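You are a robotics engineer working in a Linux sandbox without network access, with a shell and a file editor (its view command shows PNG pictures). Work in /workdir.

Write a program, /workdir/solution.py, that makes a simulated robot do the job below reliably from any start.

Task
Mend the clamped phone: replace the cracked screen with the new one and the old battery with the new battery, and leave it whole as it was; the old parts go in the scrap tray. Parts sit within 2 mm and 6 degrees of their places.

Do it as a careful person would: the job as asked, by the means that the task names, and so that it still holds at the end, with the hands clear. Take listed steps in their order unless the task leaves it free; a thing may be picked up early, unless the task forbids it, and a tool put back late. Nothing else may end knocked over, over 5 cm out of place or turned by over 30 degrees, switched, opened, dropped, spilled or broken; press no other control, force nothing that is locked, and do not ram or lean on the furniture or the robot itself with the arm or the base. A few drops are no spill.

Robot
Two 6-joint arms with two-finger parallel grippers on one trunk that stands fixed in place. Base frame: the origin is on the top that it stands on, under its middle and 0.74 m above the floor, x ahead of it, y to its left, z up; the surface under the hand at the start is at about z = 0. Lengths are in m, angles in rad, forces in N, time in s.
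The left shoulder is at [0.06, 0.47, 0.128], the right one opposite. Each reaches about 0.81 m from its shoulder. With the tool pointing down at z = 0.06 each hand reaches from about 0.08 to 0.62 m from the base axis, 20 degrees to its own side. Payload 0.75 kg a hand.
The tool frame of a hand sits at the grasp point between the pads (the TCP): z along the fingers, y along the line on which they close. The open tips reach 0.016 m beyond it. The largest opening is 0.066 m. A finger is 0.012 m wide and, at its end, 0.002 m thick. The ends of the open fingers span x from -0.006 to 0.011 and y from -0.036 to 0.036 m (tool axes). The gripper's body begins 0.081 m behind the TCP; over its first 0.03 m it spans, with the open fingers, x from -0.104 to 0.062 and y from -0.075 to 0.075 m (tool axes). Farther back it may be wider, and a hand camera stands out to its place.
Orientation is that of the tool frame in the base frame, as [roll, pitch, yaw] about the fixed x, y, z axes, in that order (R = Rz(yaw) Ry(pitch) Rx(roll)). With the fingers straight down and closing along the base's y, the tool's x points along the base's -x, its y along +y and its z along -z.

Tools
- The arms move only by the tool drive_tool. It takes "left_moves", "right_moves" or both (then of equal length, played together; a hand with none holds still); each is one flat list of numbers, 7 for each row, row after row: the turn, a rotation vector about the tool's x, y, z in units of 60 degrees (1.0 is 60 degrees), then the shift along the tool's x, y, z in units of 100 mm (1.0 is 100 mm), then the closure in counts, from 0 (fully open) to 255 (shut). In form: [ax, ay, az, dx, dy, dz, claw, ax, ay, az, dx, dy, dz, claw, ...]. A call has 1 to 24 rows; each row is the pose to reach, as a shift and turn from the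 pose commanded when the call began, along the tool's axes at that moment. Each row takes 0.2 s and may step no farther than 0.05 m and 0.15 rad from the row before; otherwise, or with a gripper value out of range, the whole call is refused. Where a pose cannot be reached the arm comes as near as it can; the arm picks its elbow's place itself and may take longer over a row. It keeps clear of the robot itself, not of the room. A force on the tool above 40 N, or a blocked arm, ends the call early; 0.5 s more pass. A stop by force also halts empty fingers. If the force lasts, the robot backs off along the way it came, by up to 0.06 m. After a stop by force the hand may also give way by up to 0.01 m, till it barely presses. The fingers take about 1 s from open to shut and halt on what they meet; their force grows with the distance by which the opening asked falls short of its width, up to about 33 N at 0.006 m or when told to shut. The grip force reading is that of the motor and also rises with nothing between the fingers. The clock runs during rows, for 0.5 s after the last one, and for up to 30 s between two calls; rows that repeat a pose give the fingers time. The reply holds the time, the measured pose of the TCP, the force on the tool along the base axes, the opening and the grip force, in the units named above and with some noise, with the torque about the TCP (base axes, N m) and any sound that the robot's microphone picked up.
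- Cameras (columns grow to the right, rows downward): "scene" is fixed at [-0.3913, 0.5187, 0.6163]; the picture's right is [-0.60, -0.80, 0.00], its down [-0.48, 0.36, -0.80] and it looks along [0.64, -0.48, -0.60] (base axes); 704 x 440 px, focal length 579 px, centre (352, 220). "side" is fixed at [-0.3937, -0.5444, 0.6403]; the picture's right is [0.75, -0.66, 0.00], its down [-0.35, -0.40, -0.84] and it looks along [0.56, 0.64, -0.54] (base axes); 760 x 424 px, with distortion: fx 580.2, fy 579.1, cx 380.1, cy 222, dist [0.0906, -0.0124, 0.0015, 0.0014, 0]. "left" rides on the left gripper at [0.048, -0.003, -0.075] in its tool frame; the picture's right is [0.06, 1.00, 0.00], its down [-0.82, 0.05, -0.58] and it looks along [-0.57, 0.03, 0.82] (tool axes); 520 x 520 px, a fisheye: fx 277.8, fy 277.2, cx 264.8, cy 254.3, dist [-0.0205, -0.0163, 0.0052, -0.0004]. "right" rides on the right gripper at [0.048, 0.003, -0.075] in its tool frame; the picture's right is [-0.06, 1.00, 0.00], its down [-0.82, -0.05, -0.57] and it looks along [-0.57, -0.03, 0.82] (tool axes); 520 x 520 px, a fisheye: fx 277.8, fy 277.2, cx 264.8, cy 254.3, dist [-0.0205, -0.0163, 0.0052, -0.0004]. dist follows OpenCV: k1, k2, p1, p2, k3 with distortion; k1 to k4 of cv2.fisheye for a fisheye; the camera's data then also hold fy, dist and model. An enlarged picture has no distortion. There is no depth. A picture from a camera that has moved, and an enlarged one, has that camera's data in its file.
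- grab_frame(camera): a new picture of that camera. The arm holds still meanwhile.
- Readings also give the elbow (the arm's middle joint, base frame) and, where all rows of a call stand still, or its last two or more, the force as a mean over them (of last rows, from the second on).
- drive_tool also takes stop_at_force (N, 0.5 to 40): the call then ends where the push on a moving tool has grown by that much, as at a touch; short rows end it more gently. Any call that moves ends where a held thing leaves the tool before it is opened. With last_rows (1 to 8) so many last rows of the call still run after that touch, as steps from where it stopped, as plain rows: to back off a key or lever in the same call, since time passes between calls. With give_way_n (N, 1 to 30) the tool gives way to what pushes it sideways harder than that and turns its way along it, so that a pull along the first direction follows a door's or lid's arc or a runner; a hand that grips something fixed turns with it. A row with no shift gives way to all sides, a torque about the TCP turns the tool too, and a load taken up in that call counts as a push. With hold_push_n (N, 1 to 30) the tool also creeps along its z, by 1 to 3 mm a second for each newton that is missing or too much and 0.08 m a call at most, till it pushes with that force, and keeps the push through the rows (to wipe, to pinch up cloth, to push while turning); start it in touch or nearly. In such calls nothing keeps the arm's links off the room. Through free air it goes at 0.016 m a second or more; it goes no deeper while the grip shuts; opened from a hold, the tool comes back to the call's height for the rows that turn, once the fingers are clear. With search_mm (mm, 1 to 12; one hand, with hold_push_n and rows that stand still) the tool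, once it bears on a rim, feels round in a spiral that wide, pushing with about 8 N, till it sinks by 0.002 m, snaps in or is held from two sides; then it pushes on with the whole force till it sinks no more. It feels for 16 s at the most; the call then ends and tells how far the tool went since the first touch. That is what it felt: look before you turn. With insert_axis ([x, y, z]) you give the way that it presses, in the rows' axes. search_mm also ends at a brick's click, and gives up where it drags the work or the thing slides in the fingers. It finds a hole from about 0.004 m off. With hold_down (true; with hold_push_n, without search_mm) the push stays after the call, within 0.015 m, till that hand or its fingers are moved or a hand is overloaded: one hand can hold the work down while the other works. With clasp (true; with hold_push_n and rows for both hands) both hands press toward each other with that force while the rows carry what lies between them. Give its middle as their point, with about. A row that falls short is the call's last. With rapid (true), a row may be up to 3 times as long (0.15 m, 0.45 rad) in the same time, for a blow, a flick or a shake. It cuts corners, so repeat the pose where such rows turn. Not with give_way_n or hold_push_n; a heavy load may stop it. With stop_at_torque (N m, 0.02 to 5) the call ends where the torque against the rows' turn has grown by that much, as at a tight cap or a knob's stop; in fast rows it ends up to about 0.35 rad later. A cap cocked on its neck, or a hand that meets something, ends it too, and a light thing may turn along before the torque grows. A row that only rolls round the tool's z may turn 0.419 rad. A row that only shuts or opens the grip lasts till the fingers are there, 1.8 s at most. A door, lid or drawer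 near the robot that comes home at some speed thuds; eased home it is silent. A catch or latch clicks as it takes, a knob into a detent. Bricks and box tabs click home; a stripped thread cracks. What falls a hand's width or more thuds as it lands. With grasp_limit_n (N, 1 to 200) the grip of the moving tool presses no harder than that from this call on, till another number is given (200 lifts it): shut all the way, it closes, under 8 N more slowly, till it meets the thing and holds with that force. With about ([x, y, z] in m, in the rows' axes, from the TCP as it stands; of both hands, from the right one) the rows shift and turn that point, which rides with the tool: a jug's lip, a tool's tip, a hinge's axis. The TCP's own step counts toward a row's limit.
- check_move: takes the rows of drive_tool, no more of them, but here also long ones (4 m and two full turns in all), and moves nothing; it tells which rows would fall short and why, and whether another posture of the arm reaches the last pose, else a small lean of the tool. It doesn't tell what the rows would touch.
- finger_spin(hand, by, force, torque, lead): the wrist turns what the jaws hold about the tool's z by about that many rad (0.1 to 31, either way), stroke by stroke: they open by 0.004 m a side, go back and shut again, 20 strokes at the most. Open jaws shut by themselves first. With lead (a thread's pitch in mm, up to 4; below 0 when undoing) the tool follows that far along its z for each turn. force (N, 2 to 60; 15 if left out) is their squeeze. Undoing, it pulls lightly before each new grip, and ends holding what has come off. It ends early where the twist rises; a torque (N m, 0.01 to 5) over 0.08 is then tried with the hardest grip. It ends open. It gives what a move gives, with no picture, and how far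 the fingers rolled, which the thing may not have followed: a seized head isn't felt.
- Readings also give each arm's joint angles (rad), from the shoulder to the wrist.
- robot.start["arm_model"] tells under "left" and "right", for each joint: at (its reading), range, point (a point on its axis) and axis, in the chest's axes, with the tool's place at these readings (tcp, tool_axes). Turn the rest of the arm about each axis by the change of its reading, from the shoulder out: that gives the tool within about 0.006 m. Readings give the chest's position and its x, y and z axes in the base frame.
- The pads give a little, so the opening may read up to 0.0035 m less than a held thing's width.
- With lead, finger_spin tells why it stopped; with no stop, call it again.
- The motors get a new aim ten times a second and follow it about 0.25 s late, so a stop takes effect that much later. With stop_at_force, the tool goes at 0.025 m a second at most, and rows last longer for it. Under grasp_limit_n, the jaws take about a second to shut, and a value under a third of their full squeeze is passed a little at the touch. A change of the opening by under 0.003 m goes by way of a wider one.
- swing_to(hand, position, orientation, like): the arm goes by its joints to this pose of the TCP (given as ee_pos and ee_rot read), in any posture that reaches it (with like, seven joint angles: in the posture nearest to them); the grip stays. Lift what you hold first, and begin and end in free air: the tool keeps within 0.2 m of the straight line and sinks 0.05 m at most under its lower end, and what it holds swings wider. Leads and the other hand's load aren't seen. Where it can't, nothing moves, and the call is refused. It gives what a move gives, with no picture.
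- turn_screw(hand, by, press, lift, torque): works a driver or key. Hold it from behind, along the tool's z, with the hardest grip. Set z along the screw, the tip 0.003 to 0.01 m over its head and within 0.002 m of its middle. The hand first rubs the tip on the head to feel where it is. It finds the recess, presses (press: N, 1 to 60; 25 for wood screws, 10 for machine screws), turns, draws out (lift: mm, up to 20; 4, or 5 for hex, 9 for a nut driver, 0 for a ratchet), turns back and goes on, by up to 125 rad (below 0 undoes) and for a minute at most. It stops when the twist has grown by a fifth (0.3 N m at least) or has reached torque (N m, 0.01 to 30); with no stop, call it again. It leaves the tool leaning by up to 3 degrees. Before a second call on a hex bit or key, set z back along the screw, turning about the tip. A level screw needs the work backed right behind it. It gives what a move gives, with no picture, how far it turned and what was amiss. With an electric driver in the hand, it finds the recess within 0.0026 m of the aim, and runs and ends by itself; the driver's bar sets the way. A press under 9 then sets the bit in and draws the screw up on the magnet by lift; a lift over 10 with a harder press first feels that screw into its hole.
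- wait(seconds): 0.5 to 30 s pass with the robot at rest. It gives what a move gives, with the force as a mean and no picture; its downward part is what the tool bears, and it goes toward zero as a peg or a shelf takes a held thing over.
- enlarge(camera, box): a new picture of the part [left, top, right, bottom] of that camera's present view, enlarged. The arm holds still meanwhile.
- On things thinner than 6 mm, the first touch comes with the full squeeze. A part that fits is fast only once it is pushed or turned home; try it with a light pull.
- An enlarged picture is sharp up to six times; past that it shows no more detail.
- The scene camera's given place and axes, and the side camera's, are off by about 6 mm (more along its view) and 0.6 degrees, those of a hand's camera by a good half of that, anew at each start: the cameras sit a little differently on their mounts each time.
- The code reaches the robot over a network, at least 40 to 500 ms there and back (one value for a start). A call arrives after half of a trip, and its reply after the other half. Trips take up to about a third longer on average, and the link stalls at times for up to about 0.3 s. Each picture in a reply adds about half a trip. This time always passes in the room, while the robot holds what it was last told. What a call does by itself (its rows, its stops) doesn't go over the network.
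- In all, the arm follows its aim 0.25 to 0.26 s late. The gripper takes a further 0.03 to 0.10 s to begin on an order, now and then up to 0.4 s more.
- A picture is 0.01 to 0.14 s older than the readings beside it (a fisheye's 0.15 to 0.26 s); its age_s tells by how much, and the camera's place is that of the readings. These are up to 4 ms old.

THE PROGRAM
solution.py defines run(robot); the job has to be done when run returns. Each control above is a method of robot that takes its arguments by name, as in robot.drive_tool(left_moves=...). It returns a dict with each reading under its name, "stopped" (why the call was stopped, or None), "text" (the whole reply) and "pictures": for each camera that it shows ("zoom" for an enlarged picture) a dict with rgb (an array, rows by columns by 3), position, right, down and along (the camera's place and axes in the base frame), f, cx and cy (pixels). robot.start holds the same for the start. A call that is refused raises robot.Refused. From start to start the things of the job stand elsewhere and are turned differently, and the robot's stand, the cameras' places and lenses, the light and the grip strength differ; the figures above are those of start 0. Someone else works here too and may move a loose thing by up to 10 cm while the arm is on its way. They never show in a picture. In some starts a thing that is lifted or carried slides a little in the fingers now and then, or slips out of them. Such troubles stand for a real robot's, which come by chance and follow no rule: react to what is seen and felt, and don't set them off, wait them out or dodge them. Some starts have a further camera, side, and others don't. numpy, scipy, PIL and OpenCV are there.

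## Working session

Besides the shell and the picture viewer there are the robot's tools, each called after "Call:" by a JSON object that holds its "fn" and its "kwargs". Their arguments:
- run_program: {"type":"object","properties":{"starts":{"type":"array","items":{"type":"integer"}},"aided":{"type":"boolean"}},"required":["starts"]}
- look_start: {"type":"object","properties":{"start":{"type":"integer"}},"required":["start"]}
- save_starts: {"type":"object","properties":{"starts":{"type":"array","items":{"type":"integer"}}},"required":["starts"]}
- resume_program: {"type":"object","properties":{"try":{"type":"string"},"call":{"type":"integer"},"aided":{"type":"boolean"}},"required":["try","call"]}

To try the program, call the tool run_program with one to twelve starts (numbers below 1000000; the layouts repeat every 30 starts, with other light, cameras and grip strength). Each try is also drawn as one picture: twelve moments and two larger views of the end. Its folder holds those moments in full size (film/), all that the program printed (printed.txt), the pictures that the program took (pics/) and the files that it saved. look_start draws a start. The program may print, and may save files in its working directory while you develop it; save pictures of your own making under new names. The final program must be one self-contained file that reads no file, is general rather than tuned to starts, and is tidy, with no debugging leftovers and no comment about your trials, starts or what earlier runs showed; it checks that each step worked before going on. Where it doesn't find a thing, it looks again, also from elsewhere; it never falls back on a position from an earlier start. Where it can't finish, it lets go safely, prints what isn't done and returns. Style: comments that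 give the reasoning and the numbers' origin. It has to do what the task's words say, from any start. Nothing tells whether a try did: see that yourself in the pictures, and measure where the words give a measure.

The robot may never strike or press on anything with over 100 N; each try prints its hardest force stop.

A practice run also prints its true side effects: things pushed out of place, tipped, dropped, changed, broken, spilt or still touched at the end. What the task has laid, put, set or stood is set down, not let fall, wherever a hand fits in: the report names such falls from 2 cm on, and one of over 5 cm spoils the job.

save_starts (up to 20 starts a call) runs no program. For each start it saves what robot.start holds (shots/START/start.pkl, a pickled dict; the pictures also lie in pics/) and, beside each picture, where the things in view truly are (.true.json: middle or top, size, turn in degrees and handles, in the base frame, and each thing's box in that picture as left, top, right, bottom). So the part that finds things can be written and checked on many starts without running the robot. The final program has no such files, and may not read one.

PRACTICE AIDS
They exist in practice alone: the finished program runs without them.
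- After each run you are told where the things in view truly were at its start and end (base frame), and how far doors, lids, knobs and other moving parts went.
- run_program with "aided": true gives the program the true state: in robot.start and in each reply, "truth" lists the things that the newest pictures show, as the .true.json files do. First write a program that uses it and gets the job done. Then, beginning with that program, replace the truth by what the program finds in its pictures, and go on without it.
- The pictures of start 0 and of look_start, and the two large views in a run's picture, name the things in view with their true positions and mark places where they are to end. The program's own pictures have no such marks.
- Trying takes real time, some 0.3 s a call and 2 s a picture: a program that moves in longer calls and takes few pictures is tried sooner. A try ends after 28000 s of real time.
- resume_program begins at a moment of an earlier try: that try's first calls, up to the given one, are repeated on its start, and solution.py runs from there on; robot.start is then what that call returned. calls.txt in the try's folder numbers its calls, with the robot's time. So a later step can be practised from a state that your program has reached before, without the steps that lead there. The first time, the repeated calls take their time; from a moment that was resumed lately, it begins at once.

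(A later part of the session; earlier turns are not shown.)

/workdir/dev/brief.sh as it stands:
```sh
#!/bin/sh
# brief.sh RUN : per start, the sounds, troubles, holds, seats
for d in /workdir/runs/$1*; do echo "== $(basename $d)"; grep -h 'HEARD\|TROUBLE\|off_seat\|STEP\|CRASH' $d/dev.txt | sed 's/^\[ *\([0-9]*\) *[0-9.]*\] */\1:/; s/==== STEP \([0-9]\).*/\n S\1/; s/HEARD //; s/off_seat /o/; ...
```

View /workdir/runs/028_start5/film.png

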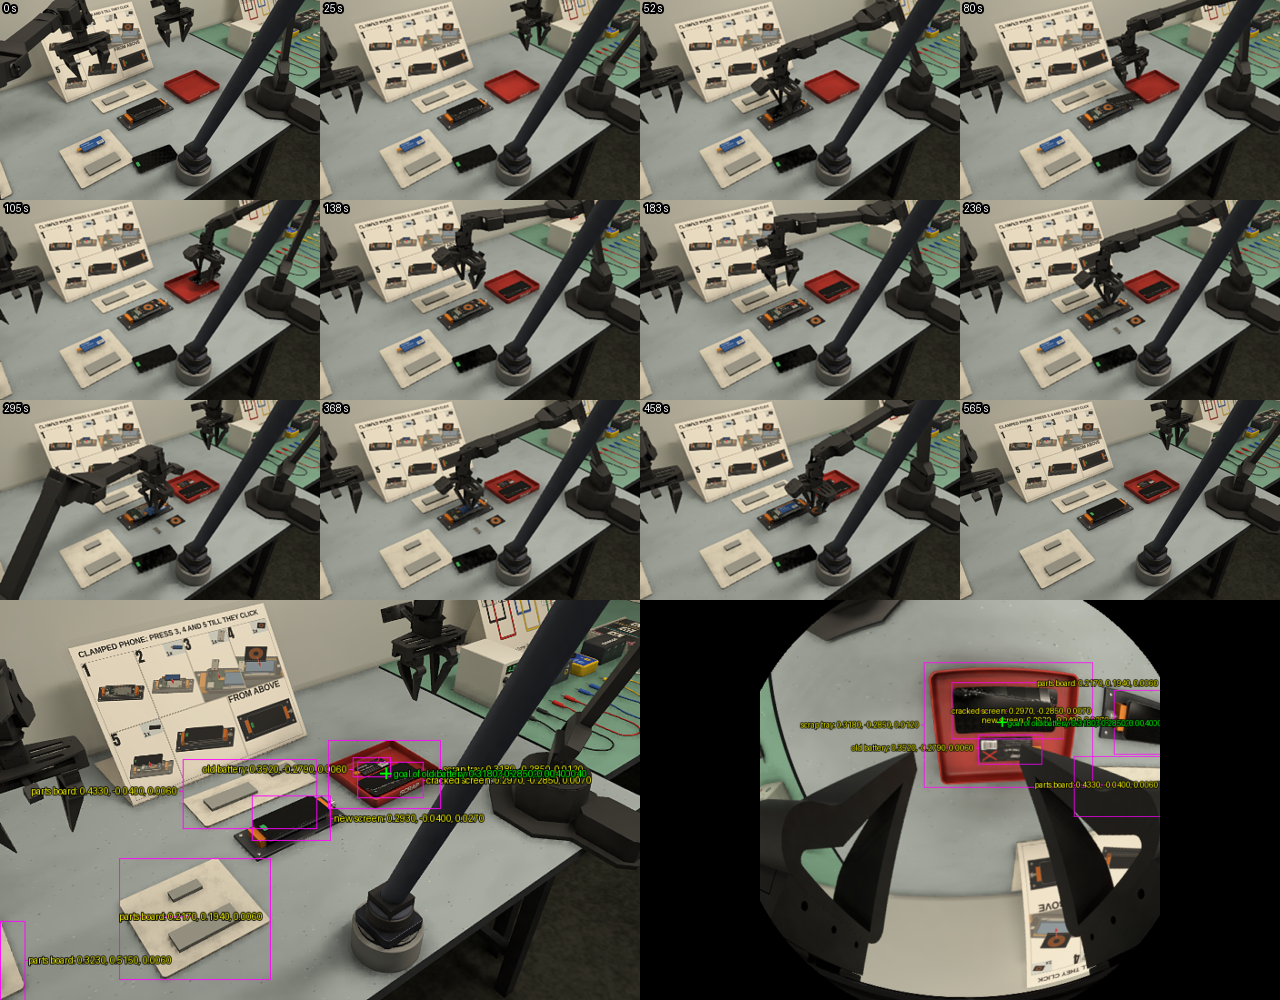

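Call:
{"fn": "run_program", "kwargs": {"starts": [7,8,9,10,11,12,13,14,15,16,17,18], "aided": true}}

```text
start 7: the program ran to its end; ended at 661 s after 374 calls; force stops 0; side effects: none; picture: runs/029_start7/film.png
truly, at the start (base frame, m): new battery middle [0.227, 0.228, 0.014], turned -126.0 degrees; new screen middle [0.392, 0.195, 0.005], turned 96.0 degrees; cracked screen middle [0.243, 0.01, 0.027], turned -90.0 degrees; scrap top [0.268, -0.235, 0.004], turned -90.0 degrees; parts board middle [0.381, 0.011, 0.006], turned -89.0 degrees; leaflet middle [0.565, -0.014, 0.133], turned -93.0 degrees; scrap tray middle [0.268, -0.235, 0.012], turned -90.0 degrees; parts board middle [0.194, 0.254, 0.006], turned -126.0 degrees; earpiece middle [0.275, 0.52, 0.007], turned -90.0 degrees; key mat middle [0.211, 0.525, 0.015], turned -90.0 degrees
truly, at the end (base frame, m): new battery middle [0.243, 0.005, 0.023], turned -90.0 degrees; new screen middle [0.243, 0.01, 0.027], turned -90.0 degrees; cracked screen middle [0.248, -0.232, 0.007], turned -90.0 degrees; old battery middle [0.304, -0.227, 0.006], turned -90.0 degrees; scrap top [0.268, -0.235, 0.004], turned -90.0 degrees; scrap tray middle [0.268, -0.235, 0.012], turned -90.0 degrees; parts board middle [0.194, 0.254, 0.006], turned -126.0 degrees; earpiece middle [0.275, 0.52, 0.007], turned -90.0 degrees; key mat middle [0.211, 0.525, 0.015], turned -90.0 degrees; front shell middle [0.336, 0.565, 0.011], turned -90.0 degrees; parts board middle [0.273, 0.565, 0.006], turned -90.0 degrees; display window middle [0.275, 0.605, 0.013], turned -90.0 degrees; small display middle [0.211, 0.61, 0.014], turned -90.0 degrees; parts board middle [0.381, 0.011, 0.006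], turned -89.0 degrees; leaflet middle [0.565, -0.014, 0.133], turned -93.0 degrees
The phone is mended.
374 END cpu 46

start 8: the program ran to its end; ended at 570 s after 360 calls; force stops 0; side effects: none; picture: runs/029_start8/film.png
truly, at the start (base frame, m): new battery middle [0.342, 0.246, 0.014], turned -81.0 degrees; new screen middle [0.314, 0.14, 0.009], turned 13.0 degrees; cracked screen middle [0.293, 0.01, 0.027], turned -90.0 degrees; scrap top [0.318, -0.235, 0.004], turned -90.0 degrees; scrap tray middle [0.318, -0.235, 0.012], turned -90.0 degrees; parts board middle [0.433, 0.01, 0.006], turned -90.0 degrees; parts board middle [0.3, 0.24, 0.006], turned -81.0 degrees; leaflet middle [0.603, 0.002, 0.133], turned -88.0 degrees; key mat middle [0.261, 0.525, 0.015], turned -90.0 degrees; earpiece middle [0.325, 0.52, 0.007], turned -90.0 degrees
truly, at the end (base frame, m): new battery middle [0.293, 0.005, 0.023], turned -90.0 degrees; new screen middle [0.293, 0.01, 0.027], turned -90.0 degrees; cracked screen middle [0.3, -0.236, 0.007], turned -90.0 degrees; old battery middle [0.356, -0.23, 0.006], turned -90.0 degrees; scrap top [0.318, -0.235, 0.004], turned -90.0 degrees; parts board middle [0.3, 0.24, 0.006], turned -81.0 degrees; scrap tray middle [0.318, -0.235, 0.012], turned -90.0 degrees; parts board middle [0.323, 0.565, 0.006], turned -90.0 degrees; small display middle [0.261, 0.61, 0.014], turned -90.0 degrees; parts board middle [0.433, 0.01, 0.006], turned -90.0 degrees
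77 STOPPED stopped in row 7 (left hand): the held thing left the tool; the commanded pose is now the measured one
Trying again: the coil plate has left the fingers.
179 STOPPED stopped in row 8 (left hand): the held thing left the tool; the commanded pose is now the measured one
Trying again: the new battery has left the fingers.
The phone is mended.
360 END cpu 50

start 9: the program ran to its end; ended at 674 s after 379 calls; force stops 0; side effects: none; picture: runs/029_start9/film.png
truly, at the start (base frame, m): new battery middle [0.298, 0.263, 0.014], turned -106.0 degrees; new screen middle [0.232, 0.18, 0.006], turned 164.0 degrees; cracked screen middle [0.193, 0.01, 0.027], turned -90.0 degrees; scrap top [0.218, -0.235, 0.004], turned -90.0 degrees; leaflet middle [0.518, -0.028, 0.133], turned -91.0 degrees; parts board middle [0.333, 0.01, 0.006], turned -90.0 degrees; parts board middle [0.258, 0.276, 0.006], turned -106.0 degrees; scrap tray middle [0.218, -0.235, 0.012], turned -90.0 degrees; earpiece middle [0.225, 0.52, 0.007], turned -90.0 degrees; front shell middle [0.286, 0.565, 0.011], turned -90.0 degrees; key mat middle [0.161, 0.525, 0.015], turned -90.0 degrees; parts board middle [0.223, 0.565, 0.006], turned -90.0 degrees; display window middle [0.225, 0.605, 0.013], turned -90.0 degrees; small display middle [0.161, 0.61, 0.014], turned -90.0 degrees
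truly, at the end (base frame, m): new battery middle [0.193, 0.005, 0.023], turned -90.0 degrees; new screen middle [0.193, 0.01, 0.027], turned -90.0 degrees; cracked screen middle [0.198, -0.232, 0.007], turned -90.0 degrees; old battery middle [0.253, -0.227, 0.006], turned -90.0 degrees; scrap top [0.218, -0.235, 0.004], turned -90.0 degrees; parts board middle [0.258, 0.276, 0.006], turned -106.0 degrees; scrap tray middle [0.218, -0.235, 0.012], turned -90.0 degrees; front shell middle [0.286, 0.565, 0.011], turned -90.0 degrees; parts board middle [0.223, 0.565, 0.006], turned -90.0 degrees; parts board middle [0.333, 0.01, 0.006], turned -90.0 degrees; leaflet middle [0.518, -0.028, 0.133], turned -91.0 degrees
The phone is mended.
379 END cpu 49

start 10: the program ran to its end; ended at 674 s after 410 calls; force stops 0; side effects: none; picture: runs/029_start10/film.png
truly, at the start (base frame, m): new battery middle [0.292, 0.239, 0.014], turned -94.0 degrees; new screen middle [0.18, 0.138, 0.01], turned 29.0 degrees; cracked screen middle [0.193, 0.01, 0.027], turned -90.0 degrees; scrap top [0.218, -0.235, 0.004], turned -90.0 degrees; parts board middle [0.251, 0.243, 0.006], turned -94.0 degrees; parts board middle [0.333, 0.01, 0.006], turned -90.0 degrees; scrap tray middle [0.218, -0.235, 0.012], turned -90.0 degrees; leaflet middle [0.52, -0.01, 0.133], turned -89.0 degrees; earpiece middle [0.225, 0.52, 0.007], turned -90.0 degrees; front shell middle [0.286, 0.565, 0.011], turned -90.0 degrees; key mat middle [0.161, 0.525, 0.015], turned -90.0 degrees; parts board middle [0.223, 0.565, 0.006], turned -90.0 degrees; display window middle [0.225, 0.605, 0.013], turned -90.0 degrees
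truly, at the end (base frame, m): new battery middle [0.193, 0.004, 0.024], turned -90.0 degrees; connector bracket middle [0.083, 0.173, 0.002], turned -91.0 degrees; coil plate middle [0.094, -0.094, 0.002], turned -90.0 degrees; new screen middle [0.18, 0.138, 0.01], turned 29.0 degrees; cracked screen middle [0.197, -0.234, 0.007], turned -90.0 degrees; old battery middle [0.253, -0.227, 0.006], turned -90.0 degrees; scrap top [0.218, -0.235, 0.004], turned -90.0 degrees; parts board middle [0.251, 0.243, 0.006], turned -94.0 degrees; scrap tray middle [0.218, -0.235, 0.012], turned -90.0 degrees; key mat middle [0.161, 0.525, 0.015], turned -90.0 degrees; front shell middle [0.286, 0.565, 0.011], turned -90.0 degrees; parts board middle [0.223, 0.565, 0.006], turned -90.0 degrees; display window middle [0.225, 0.605, 0.013], turned -90.0 degrees; small display middle [0.161, 0.61, 0.014], turned -90.0 degrees; parts board middle [0.333, 0.01, 0.006], turned -90.0 degrees; leaflet middle [0.52, -0.01, 0.133], turned -89.0 degrees
Trying again: the new battery sits 2.1 mm off its place.
Trying again: the new battery sits 2.4 mm off its place.
Trying again: the fingers closed to 59.3 mm on the new battery.
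Trying again: the fingertips are 5.7 mm down the sides of the new battery.
Trying again: the fingers closed to 59.2 mm on the new battery.
Trying again: the fingers closed to 59.1 mm on the new battery.
Trying again: the fingers closed to 59.4 mm on the new battery.
Trying again: the fingers closed to 59.2 mm on the new battery.
Not done: put in the new battery; put back the bracket; put back the coil plate; put on the new screen.
410 END cpu 48

start 11: the program ran to its end; ended at 636 s after 458 calls; force stops 5, the hardest at 43 N; side effects: none; picture: runs/029_start11/film.png
truly, at the start (base frame, m): new battery middle [0.314, 0.317, 0.014], turned -86.0 degrees; new screen middle [0.25, 0.408, 0.007], turned 10.0 degrees; cracked screen middle [0.193, 0.06, 0.027], turned -90.0 degrees; scrap top [0.218, -0.185, 0.004], turned -90.0 degrees; parts board middle [0.333, 0.06, 0.006], turned -90.0 degrees; leaflet middle [0.516, 0.088, 0.133], turned -95.0 degrees; scrap tray middle [0.218, -0.185, 0.012], turned -90.0 degrees; parts board middle [0.272, 0.315, 0.006], turned -86.0 degrees; front shell middle [0.286, 0.615, 0.011], turned -90.0 degrees; earpiece middle [0.225, 0.57, 0.007], turned -90.0 degrees; parts board middle [0.223, 0.615, 0.006], turned -90.0 degrees; key mat middle [0.161, 0.575, 0.015], turned -90.0 degrees; display window middle [0.225, 0.655, 0.013], turned -90.0 degrees; small display middle [0.161, 0.66, 0.014], turned -90.0 degrees; leaflet middle [0.467, 0.82, 0.133], turned -90.0 degrees
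truly, at the end (base frame, m): new battery middle [0.193, 0.055, 0.023], turned -90.0 degrees; connector bracket middle [0.193, 0.095, 0.025], turned -90.0 degrees; coil plate middle [0.137, 0.077, 0.006], turned -89.0 degrees; new screen middle [0.25, 0.408, 0.007], turned 10.0 degrees; cracked screen middle [0.198, -0.185, 0.007], turned -90.0 degrees; old battery middle [0.254, -0.18, 0.006], turned -90.0 degrees; scrap top [0.218, -0.185, 0.004], turned -90.0 degrees; parts board middle [0.272, 0.315, 0.006], turned -86.0 degrees; scrap tray middle [0.218, -0.185, 0.012], turned -90.0 degrees; key mat middle [0.161, 0.575, 0.015], turned -90.0 degrees; front shell middle [0.286, 0.615, 0.011], turned -90.0 degrees; parts board middle [0.333, 0.06, 0.006], turned -90.0 degrees; parts board middle [0.223, 0.615, 0.006], turned -90.0 degrees; leaflet middle [0.516, 0.088, 0.133], turned -95.0 degrees; display window middle [0.225, 0.655, 0.013], turned -90.0 degrees; small display middle [0.161, 0.66, 0.014], turned -90.0 degrees
273 STOPPED stopped in row 6 (left hand): the held thing left the tool; the commanded pose is now the measured one
Trying again: the coil plate has left the fingers.
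307 STOPPED stopped in row 7 (left hand): the held thing left the tool; the commanded pose is now the measured one
Trying again: the coil plate has left the fingers.
Trying again: the fingertips are 1.7 mm down the sides of the coil plate.
402 STOPPED stopped in row 4 (left hand): the force on the tool passed its limit at 42 N (the readings are from after the stop); the commanded pose is now the measured one
Trying again: stopped in row 4 (left hand): the force on the tool passed its limit at 42 N (the readings are from after the stop); the commanded pose is now the measured one.
415 STOPPED stopped in row 4 (left hand): the force on the tool passed its limit at 43 N (the readings are from after the stop); the commanded pose is now the measured one
Trying again: stopped in row 4 (left hand): the force on the tool passed its limit at 43 N (the readings are from after the stop); the commanded pose is now the measured one.
427 STOPPED stopped in row 5 (left hand): the force on the tool passed its limit at 42 N (the readings are from after the stop); the commanded pose is now the measured one
Trying again: stopped in row 5 (left hand): the force on the tool passed its limit at 42 N (the readings are from after the stop); the commanded pose is now the measured one.
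435 STOPPED stopped in row 4 (left hand): the force on the tool passed its limit at 40 N (the readings are from after the stop); the commanded pose is now the measured one
Trying again: stopped in row 4 (left hand): the force on the tool passed its limit at 40 N (the readings are from after the stop); the commanded pose is now the measured one.
448 STOPPED stopped in row 4 (left hand): the force on the tool passed its limit at 43 N (the readings are from after the stop); the commanded pose is now the measured one
Trying again: stopped in row 4 (left hand): the force on the tool passed its limit at 43 N (the readings are from after the stop); the commanded pose is now the measured one.
Not done: put back the coil plate; put on the new screen.
458 END cpu 67

start 12: the program ran to its end; ended at 578 s after 382 calls; force stops 0; side effects: none; picture: runs/029_start12/film.png
truly, at the start (base frame, m): new battery middle [0.228, 0.268, 0.014], turned -81.0 degrees; new screen middle [0.087, 0.178, 0.006], turned -95.0 degrees; cracked screen middle [0.193, 0.01, 0.027], turned -90.0 degrees; scrap top [0.218, -0.235, 0.004], turned -90.0 degrees; leaflet middle [0.507, -0.063, 0.133], turned -88.0 degrees; parts board middle [0.333, 0.01, 0.006], turned -90.0 degrees; parts board middle [0.187, 0.263, 0.006], turned -81.0 degrees; scrap tray middle [0.218, -0.235, 0.012], turned -90.0 degrees; earpiece middle [0.225, 0.52, 0.007], turned -90.0 degrees; front shell middle [0.286, 0.565, 0.011], turned -90.0 degrees; key mat middle [0.161, 0.525, 0.015], turned -90.0 degrees; parts board middle [0.223, 0.565, 0.006], turned -90.0 degrees
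truly, at the end (base frame, m): new battery middle [0.193, 0.006, 0.023], turned -90.0 degrees; new screen middle [0.193, 0.01, 0.027], turned -90.0 degrees; cracked screen middle [0.198, -0.232, 0.007], turned -90.0 degrees; old battery middle [0.253, -0.227, 0.006], turned -90.0 degrees; scrap top [0.218, -0.235, 0.004], turned -90.0 degrees; parts board middle [0.187, 0.263, 0.006], turned -81.0 degrees; scrap tray middle [0.218, -0.235, 0.012], turned -90.0 degrees; key mat middle [0.161, 0.525, 0.015], turned -90.0 degrees; front shell middle [0.286, 0.565, 0.011], turned -90.0 degrees; parts board middle [0.223, 0.565, 0.006], turned -90.0 degrees; display window middle [0.225, 0.605, 0.013], turned -90.0 degrees; small display middle [0.161, 0.61, 0.014], turned -90.0 degrees; leaflet middle [0.507, -0.063, 0.133], turned -88.0 degrees; parts board middle [0.333, 0.01, 0.006], turned -90.0 degrees
Trying again: the new screen is not where it was.
The phone is mended.
382 END cpu 47

start 13: the program ran to its end; ended at 577 s after 349 calls; force stops 0; side effects: none; picture: runs/029_start13/film.png
truly, at the start (base frame, m): new battery middle [0.311, 0.278, 0.014], turned -81.0 degrees; new screen middle [0.164, 0.285, 0.006], turned -80.0 degrees; cracked screen middle [0.293, 0.06, 0.027], turned -90.0 degrees; scrap top [0.318, -0.185, 0.004], turned -90.0 degrees; parts board middle [0.269, 0.272, 0.006], turned -81.0 degrees; parts board middle [0.433, 0.06, 0.006], turned -90.0 degrees; leaflet middle [0.617, 0.164, 0.133], turned -92.0 degrees; scrap tray middle [0.318, -0.185, 0.012], turned -90.0 degrees; earpiece middle [0.325, 0.57, 0.007], turned -90.0 degrees; key mat middle [0.261, 0.575, 0.015], turned -90.0 degrees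; front shell middle [0.386, 0.615, 0.011], turned -90.0 degrees; parts board middle [0.323, 0.615, 0.006], turned -90.0 degrees; display window middle [0.325, 0.655, 0.013], turned -90.0 degrees; small display middle [0.261, 0.66, 0.014], turned -90.0 degrees
truly, at the end (base frame, m): new battery middle [0.293, 0.055, 0.023], turned -90.0 degrees; new screen middle [0.293, 0.06, 0.027], turned -90.0 degrees; cracked screen middle [0.298, -0.181, 0.007], turned -90.0 degrees; old battery middle [0.355, -0.177, 0.006], turned -90.0 degrees; scrap top [0.318, -0.185, 0.004], turned -90.0 degrees; parts board middle [0.269, 0.272, 0.006], turned -81.0 degrees; scrap tray middle [0.318, -0.185, 0.012], turned -90.0 degrees; key mat middle [0.261, 0.575, 0.015], turned -90.0 degrees; earpiece middle [0.325, 0.57, 0.007], turned -90.0 degrees; parts board middle [0.323, 0.615, 0.006], turned -90.0 degrees; front shell middle [0.386, 0.615, 0.011], turned -90.0 degrees; display window middle [0.325, 0.655, 0.013], turned -90.0 degrees; small display middle [0.261, 0.66, 0.014], turned -90.0 degrees; parts board middle [0.433, 0.06, 0.006], turned -90.0 degrees; leaflet middle [0.617, 0.164, 0.133], turned -92.0 degrees
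The phone is mended.
349 END cpu 47

start 14: the program ran to its end; ended at 226 s after 138 calls; force stops 0; side effects: none; picture: runs/029_start14/film.png
truly, at the start (base frame, m): new battery middle [0.28, 0.205, 0.014], turned -74.0 degrees; new screen middle [0.226, -0.024, 0.007], turned 76.0 degrees; cracked screen middle [0.293, -0.04, 0.027], turned -90.0 degrees; scrap top [0.318, -0.285, 0.004], turned -90.0 degrees; parts board middle [0.239, 0.195, 0.006], turned -74.0 degrees; parts board middle [0.433, -0.04, 0.006], turned -90.0 degrees; scrap tray middle [0.318, -0.285, 0.012], turned -90.0 degrees; leaflet middle [0.612, -0.115, 0.133], turned -93.0 degrees; earpiece middle [0.325, 0.47, 0.007], turned -90.0 degrees; key mat middle [0.261, 0.475, 0.015], turned -90.0 degrees; front shell middle [0.386, 0.515, 0.011], turned -90.0 degrees; parts board middle [0.323, 0.515, 0.006], turned -90.0 degrees
truly, at the end (base frame, m): new battery middle [0.28, 0.205, 0.014], turned -74.0 degrees; connector bracket middle [0.293, -0.005, 0.025], turned -90.0 degrees; coil plate middle [0.197, -0.149, 0.002], turned -90.0 degrees; new screen middle [0.226, -0.024, 0.007], turned 76.0 degrees; cracked screen middle [0.297, -0.287, 0.007], turned -90.0 degrees; old battery middle [0.293, -0.045, 0.023], turned -90.0 degrees; scrap top [0.318, -0.285, 0.004], turned -90.0 degrees; scrap tray middle [0.318, -0.285, 0.012], turned -90.0 degrees; key mat middle [0.261, 0.475, 0.015], turned -90.0 degrees; earpiece middle [0.325, 0.47, 0.007], turned -90.0 degrees; parts board middle [0.239, 0.195, 0.006], turned -74.0 degrees; parts board middle [0.323, 0.515, 0.006], turned -90.0 degrees; front shell middle [0.386, 0.515, 0.011],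 turned -90.0 degrees; display window middle [0.325, 0.555, 0.013], turned -90.0 degrees; small display middle [0.261, 0.56, 0.014], turned -90.0 degrees; parts board middle [0.433, -0.04, 0.006], turned -90.0 degrees
Trying again: the bench has no room for the bracket.
Trying again: the bench has no room for the bracket.
Trying again: the bench has no room for the bracket.
Trying again: the bench has no room for the bracket.
Trying again: the bench has no room for the bracket.
Trying again: the bench has no room for the bracket.
Trying again: the bench has no room for the bracket.
Trying again: the bench has no room for the bracket.
Not done: take out the bracket; scrap the old battery; put in the new battery; put back the bracket; put back the coil plate; put on the new screen.
138 END cpu 12

start 15: the program ran to its end; ended at 661 s after 350 calls; force stops 0; side effects: none; picture: runs/029_start15/film.png
truly, at the start (base frame, m): new battery middle [0.377, 0.252, 0.014], turned -95.0 degrees; new screen middle [0.176, 0.039, 0.003], turned -132.0 degrees; cracked screen middle [0.293, 0.01, 0.027], turned -90.0 degrees; scrap top [0.318, -0.235, 0.004], turned -90.0 degrees; scrap tray middle [0.318, -0.235, 0.012], turned -90.0 degrees; parts board middle [0.336, 0.258, 0.006], turned -95.0 degrees; parts board middle [0.433, 0.01, 0.006], turned -90.0 degrees; leaflet middle [0.622, 0.045, 0.133], turned -90.0 degrees; earpiece middle [0.325, 0.52, 0.007], turned -90.0 degrees; key mat middle [0.261, 0.525, 0.015], turned -90.0 degrees
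truly, at the end (base frame, m): new battery middle [0.293, 0.005, 0.023], turned -90.0 degrees; new screen middle [0.293, 0.01, 0.027], turned -90.0 degrees; cracked screen middle [0.298, -0.236, 0.007], turned -90.0 degrees; old battery middle [0.355, -0.23, 0.006], turned -91.0 degrees; scrap top [0.318, -0.235, 0.004], turned -90.0 degrees; parts board middle [0.336, 0.258, 0.006], turned -95.0 degrees; scrap tray middle [0.318, -0.235, 0.012], turned -90.0 degrees; key mat middle [0.261, 0.525, 0.015], turned -90.0 degrees; parts board middle [0.323, 0.565, 0.006], turned -90.0 degrees; front shell middle [0.386, 0.565, 0.011], turned -90.0 degrees; display window middle [0.325, 0.605, 0.013], turned -90.0 degrees; small display middle [0.261, 0.61, 0.014], turned -90.0 degrees; parts board middle [0.433, 0.01, 0.006], turned -90.0 degrees
The phone is mended.
350 END cpu 49

start 16: the program ran to its end; ended at 467 s after 343 calls; force stops 0; side effects: none; picture: runs/029_start16/film.png
truly, at the start (base frame, m): new battery middle [0.313, 0.303, 0.014], turned -87.0 degrees; new screen middle [0.45, 0.292, 0.003], turned -72.0 degrees; cracked screen middle [0.293, 0.06, 0.027], turned -90.0 degrees; scrap top [0.318, -0.185, 0.004], turned -90.0 degrees; scrap tray middle [0.318, -0.185, 0.012], turned -90.0 degrees; parts board middle [0.433, 0.06, 0.006], turned -90.0 degrees; parts board middle [0.271, 0.302, 0.006], turned -87.0 degrees; leaflet middle [0.623, 0.091, 0.133], turned -91.0 degrees; key mat middle [0.261, 0.575, 0.015], turned -90.0 degrees; earpiece middle [0.325, 0.57, 0.007], turned -90.0 degrees
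truly, at the end (base frame, m): new battery middle [0.293, 0.056, 0.023], turned -90.0 degrees; new screen middle [0.293, 0.06, 0.027], turned -90.0 degrees; cracked screen middle [0.297, -0.18, 0.007], turned -90.0 degrees; old battery middle [0.353, -0.176, 0.006], turned -90.0 degrees; scrap top [0.318, -0.185, 0.004], turned -90.0 degrees; parts board middle [0.271, 0.302, 0.006], turned -87.0 degrees; scrap tray middle [0.318, -0.185, 0.012], turned -90.0 degrees; key mat middle [0.261, 0.575, 0.015], turned -90.0 degrees; parts board middle [0.323, 0.615, 0.006], turned -90.0 degrees; front shell middle [0.386, 0.615, 0.011], turned -90.0 degrees; display window middle [0.325, 0.655, 0.013], turned -90.0 degrees; small display middle [0.261, 0.66, 0.014], turned -90.0 degrees; parts board middle [0.433, 0.06, 0.006], turned -90.0 degrees; leaflet middle [0.623, 0.091, 0.133], turned -91.0 degrees
The phone is mended.
343 END cpu 51

start 17: the program ran to its end; ended at 524 s after 348 calls; force stops 0; side effects: none; picture: runs/029_start17/film.png
truly, at the start (base frame, m): new battery middle [0.183, 0.292, 0.014], turned -91.0 degrees; new screen middle [0.016, 0.235, 0.005], turned -106.0 degrees; cracked screen middle [0.193, 0.06, 0.027], turned -90.0 degrees; scrap top [0.218, -0.185, 0.004], turned -90.0 degrees; parts board middle [0.141, 0.294, 0.006], turned -91.0 degrees; leaflet middle [0.518, 0.103, 0.133], turned -89.0 degrees; parts board middle [0.333, 0.06, 0.006], turned -90.0 degrees; earpiece middle [0.225, 0.57, 0.007], turned -90.0 degrees; scrap tray middle [0.218, -0.185, 0.012], turned -90.0 degrees; front shell middle [0.286, 0.615, 0.011], turned -90.0 degrees; key mat middle [0.161, 0.575, 0.015], turned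 -90.0 degrees; parts board middle [0.223, 0.615, 0.006], turned -90.0 degrees; display window middle [0.225, 0.655, 0.013], turned -90.0 degrees
truly, at the end (base frame, m): new battery middle [0.193, 0.055, 0.023], turned -90.0 degrees; new screen middle [0.193, 0.06, 0.027], turned -90.0 degrees; cracked screen middle [0.197, -0.185, 0.007], turned -90.0 degrees; old battery middle [0.254, -0.179, 0.006], turned -90.0 degrees; scrap top [0.218, -0.185, 0.004], turned -90.0 degrees; parts board middle [0.141, 0.294, 0.006], turned -91.0 degrees; scrap tray middle [0.218, -0.185, 0.012], turned -90.0 degrees; earpiece middle [0.225, 0.57, 0.007], turned -90.0 degrees; key mat middle [0.161, 0.575, 0.015], turned -90.0 degrees; front shell middle [0.286, 0.615, 0.011], turned -90.0 degrees; parts board middle [0.333, 0.06, 0.006], turned -90.0 degrees; parts board middle [0.223, 0.615, 0.006], turned -90.0 degrees; leaflet middle [0.518, 0.103, 0.133], turned -89.0 degrees; display window middle [0.225, 0.655, 0.013], turned -90.0 degrees
Trying again: the bracket is not where it was.
The phone is mended.
348 END cpu 54

start 18: the program ran to its end; ended at 542 s after 375 calls; force stops 0; side effects: none; picture: runs/029_start18/film.png
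truly, at the start (base frame, m): new battery middle [0.299, 0.273, 0.014], turned -84.0 degrees; new screen middle [0.137, 0.078, 0.003], turned -69.0 degrees; cracked screen middle [0.293, 0.06, 0.027], turned -90.0 degrees; scrap top [0.318, -0.185, 0.004], turned -90.0 degrees; parts board middle [0.257, 0.271, 0.006], turned -84.0 degrees; scrap tray middle [0.318, -0.185, 0.012], turned -90.0 degrees; parts board middle [0.433, 0.06, 0.006], turned -90.0 degrees; leaflet middle [0.61, 0.02, 0.133], turned -93.0 degrees; earpiece middle [0.325, 0.57, 0.007], turned -90.0 degrees; key mat middle [0.261, 0.575, 0.015], turned -90.0 degrees; front shell middle [0.386, 0.615, 0.011], turned -90.0 degrees; parts board middle [0.323, 0.615, 0.006], turned -90.0 degrees
truly, at the end (base frame, m): new battery middle [0.293, 0.056, 0.023], turned -90.0 degrees; new screen middle [0.293, 0.06, 0.027], turned -90.0 degrees; cracked screen middle [0.297, -0.183, 0.007], turned -90.0 degrees; old battery middle [0.353, -0.178, 0.006], turned -90.0 degrees; scrap top [0.318, -0.185, 0.004], turned -90.0 degrees; parts board middle [0.257, 0.271, 0.006], turned -84.0 degrees; scrap tray middle [0.318, -0.185, 0.012], turned -90.0 degrees; key mat middle [0.261, 0.575, 0.015], turned -90.0 degrees; parts board middle [0.323, 0.615, 0.006], turned -90.0 degrees; front shell middle [0.386, 0.615, 0.011], turned -90.0 degrees; display window middle [0.325, 0.655, 0.013], turned -90.0 degrees; small display middle [0.261, 0.66, 0.014], turned -90.0 degrees; parts board middle [0.433, 0.06, 0.006], turned -90.0 degrees
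Trying again: the coil plate is not where it was.
The phone is mended.
375 END cpu 56
```

```bash
cd /workdir; dev/brief.sh 029
```

```text
== 029_start10
 | S0  | S1 40:pop  | S2  | S3 81:pop  | S4 123:pop  | S5  | S6 174:o254.79 226:o2.08 226:o2.08 226:o2.08 226:!! the new battery sits 2.1 mm off its place  | S6 230:o2.08 281:o2.38 281:o2.38 281:o2.38 281:!! the new battery sits 2.4 mm off its place  | S6 285:o2.38 297:!! the fingers closed to 59.3 mm on the new battery  | S6 303:o2.51 319:!! the fingertips are 5.7 mm down the sides of the new battery  | S6 325:o2.33 336:!! the fingers closed to 59.2 mm on the new battery  | S6 342:o2.45 355:!! the fingers closed to 59.1 mm on the new battery  | S6 361:o2.70 383:!! the fingers closed to 59.4 mm on the new battery  | S6 389:o2.46 401:!! the fingers closed to 59.2 mm on the new battery 
== 029_start11
 | S0  | S1 31:pop  | S2  | S3 71:pop  | S4 105:pop  | S5  | S6 164:o285.61 208:o1.12 208:o1.12  | S7 208:o145.42 252:snap 258:o0.51 258:o0.51  | S8 258:o137.83 274:!! the coil plate has left the fingers  | S8 284:o136.65 308:!! the coil plate has left the fingers  | S8 318:o66.51 351:!! the fingertips are 1.7 mm down the sides of the coil plate  | S8 357:o67.10 403:!! stopped in row 4 (left hand): the force on the tool passed its limit at 42 N (the readings are from after the stop); the commanded pose is now the measured one  | S8 409:o67.12 416:!! stopped in row 4 (left hand): the force on the tool passed its limit at 43 N (the readings are from after the stop); the commanded pose is now the measured one  | S8 422:o67.13 428:!! stopped in row 5 (left hand): the force on the tool passed its limit at 42 N (the readings are from after the stop); the commanded pose is now the measured one  | S8 434:o67.11 436:!! stopped in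 row 4 (left hand): the force on the tool passed its limit at 40 N (the readings are from after the stop); the commanded pose is now the measured one  | S8 442:o67.11 449:!! stopped in row 4 (left hand): the force on the tool passed its limit at 43 N (the readings are from after the stop); the commanded pose is now the measured one 
== 029_start12
 | S0  | S1 33:pop  | S2  | S3 72:pop  | S4 108:pop  | S5  | S6 163:o271.85 211:o1.05 211:o1.05  | S7 211:o97.57 254:snap 260:o0.40 260:o0.40  | S8 260:o138.93 304:snap 310:o0.37 310:o0.37  | S9 317:o205.58 323:!! the new screen is not where it was  | S9 331:o282.97 374:snap 379:o0.90 379:o0.90 
== 029_start13
 | S0  | S1 36:pop  | S2  | S3 77:pop  | S4 114:pop  | S5  | S6 169:o225.77 217:o0.71 217:o0.71  | S7 217:o119.06 256:snap 262:o0.28 262:o0.28  | S8 262:o99.32 301:snap 306:o0.23 306:o0.23  | S9 310:o270.49 340:snap 346:o0.39 346:o0.39 
== 029_start14
 | S0  | S1 39:pop  | S2  | S3 75:pop  | S4 91:!! the bench has no room for the bracket  | S4 97:!! the bench has no room for the bracket  | S4 103:!! the bench has no room for the bracket  | S4 109:!! the bench has no room for the bracket  | S4 115:!! the bench has no room for the bracket  | S4 121:!! the bench has no room for the bracket  | S4 127:!! the bench has no room for the bracket  | S4 133:!! the bench has no room for the bracket 
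== 029_start15
 | S0  | S1 36:pop  | S2  | S3 77:pop  | S4 119:pop  | S5  | S6 178:o261.84 216:o1.15 216:o1.15  | S7 216:o149.39 255:snap 261:o0.32 261:o0.32  | S8 261:o117.97 303:snap 308:o0.26 308:o0.26  | S9 313:o174.84 342:snap 347:o0.47 347:o0.47 
== 029_start16
 | S0  | S1 34:pop  | S2  | S3 76:pop  | S4 111:pop  | S5  | S6 168:o249.12 214:o0.68 214:o0.68  | S7 214:o109.41 252:snap 257:o0.31 257:o0.31  | S8 257:o126.33 292:snap 297:o0.53 297:o0.53  | S9 305:o301.73 335:snap 340:o0.64 340:o0.64 
== 029_start17
 | S0  | S1 37:pop  | S2  | S3 75:pop  | S4 109:pop  | S5  | S6 161:o236.37 201:o0.94 201:o0.94  | S7 201:o215.50 205:!! the bracket is not where it was  | S7 214:o167.09 254:o0.85 260:snap 265:o0.18  | S8 265:o137.65 299:snap 305:o0.33 305:o0.33  | S9 315:o269.93 340:snap 345:o0.44 345:o0.44 
== 029_start18
 | S0  | S1 46:pop  | S2  | S3 88:pop 90:!! the coil plate is not where it was  | S3  | S4 159:pop  | S5  | S6 214:o220.47 255:o1.28 255:o1.28  | S7 255:o88.12 290:snap 296:o0.24 296:o0.24  | S8 296:o126.48 328:snap 334:o0.30 334:o0.30  | S9 340:o184.93 367:snap 372:o0.35 372:o0.35 
== 029_start7
 | S0  | S1 31:pop  | S2  | S3 71:pop  | S4 106:pop  | S5  | S6 160:o245.43 220:o0.58 220:o0.58  | S7 220:o109.03 260:snap 265:o0.25 265:o0.25  | S8 265:o107.98 305:snap 311:o0.30 311:o0.30  | S9 318:o378.75 366:snap 371:o0.25 371:o0.25 
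== 029_start8
 | S0  | S1 34:pop  | S2  | S3 74:pop 78:!! the coil plate has left the fingers  | S3  | S4 107:pop  | S5  | S6 158:o248.72 180:!! the new battery has left the fingers  | S6 190:o151.32 235:o1.25 235:o1.25  | S7 235:o111.12 274:snap 279:o0.19 279:o0.19  | S8 279:o85.02 311:snap 317:o0.19 317:o0.19  | S9 321:o245.74 351:snap 357:o0.35 357:o0.35 
== 029_start9
 | S0  | S1 36:pop  | S2  | S3 79:pop  | S4 118:pop  | S5  | S6 170:o287.56 220:o0.67 220:o0.67  | S7 220:o138.03 260:snap 261:pop 265:o0.26 272:snap 277:o0.28  | S8 277:o125.78 314:snap 320:o0.34 320:o0.34  | S9 325:o285.99 364:o1.62 371:snap 376:o0.45 
```

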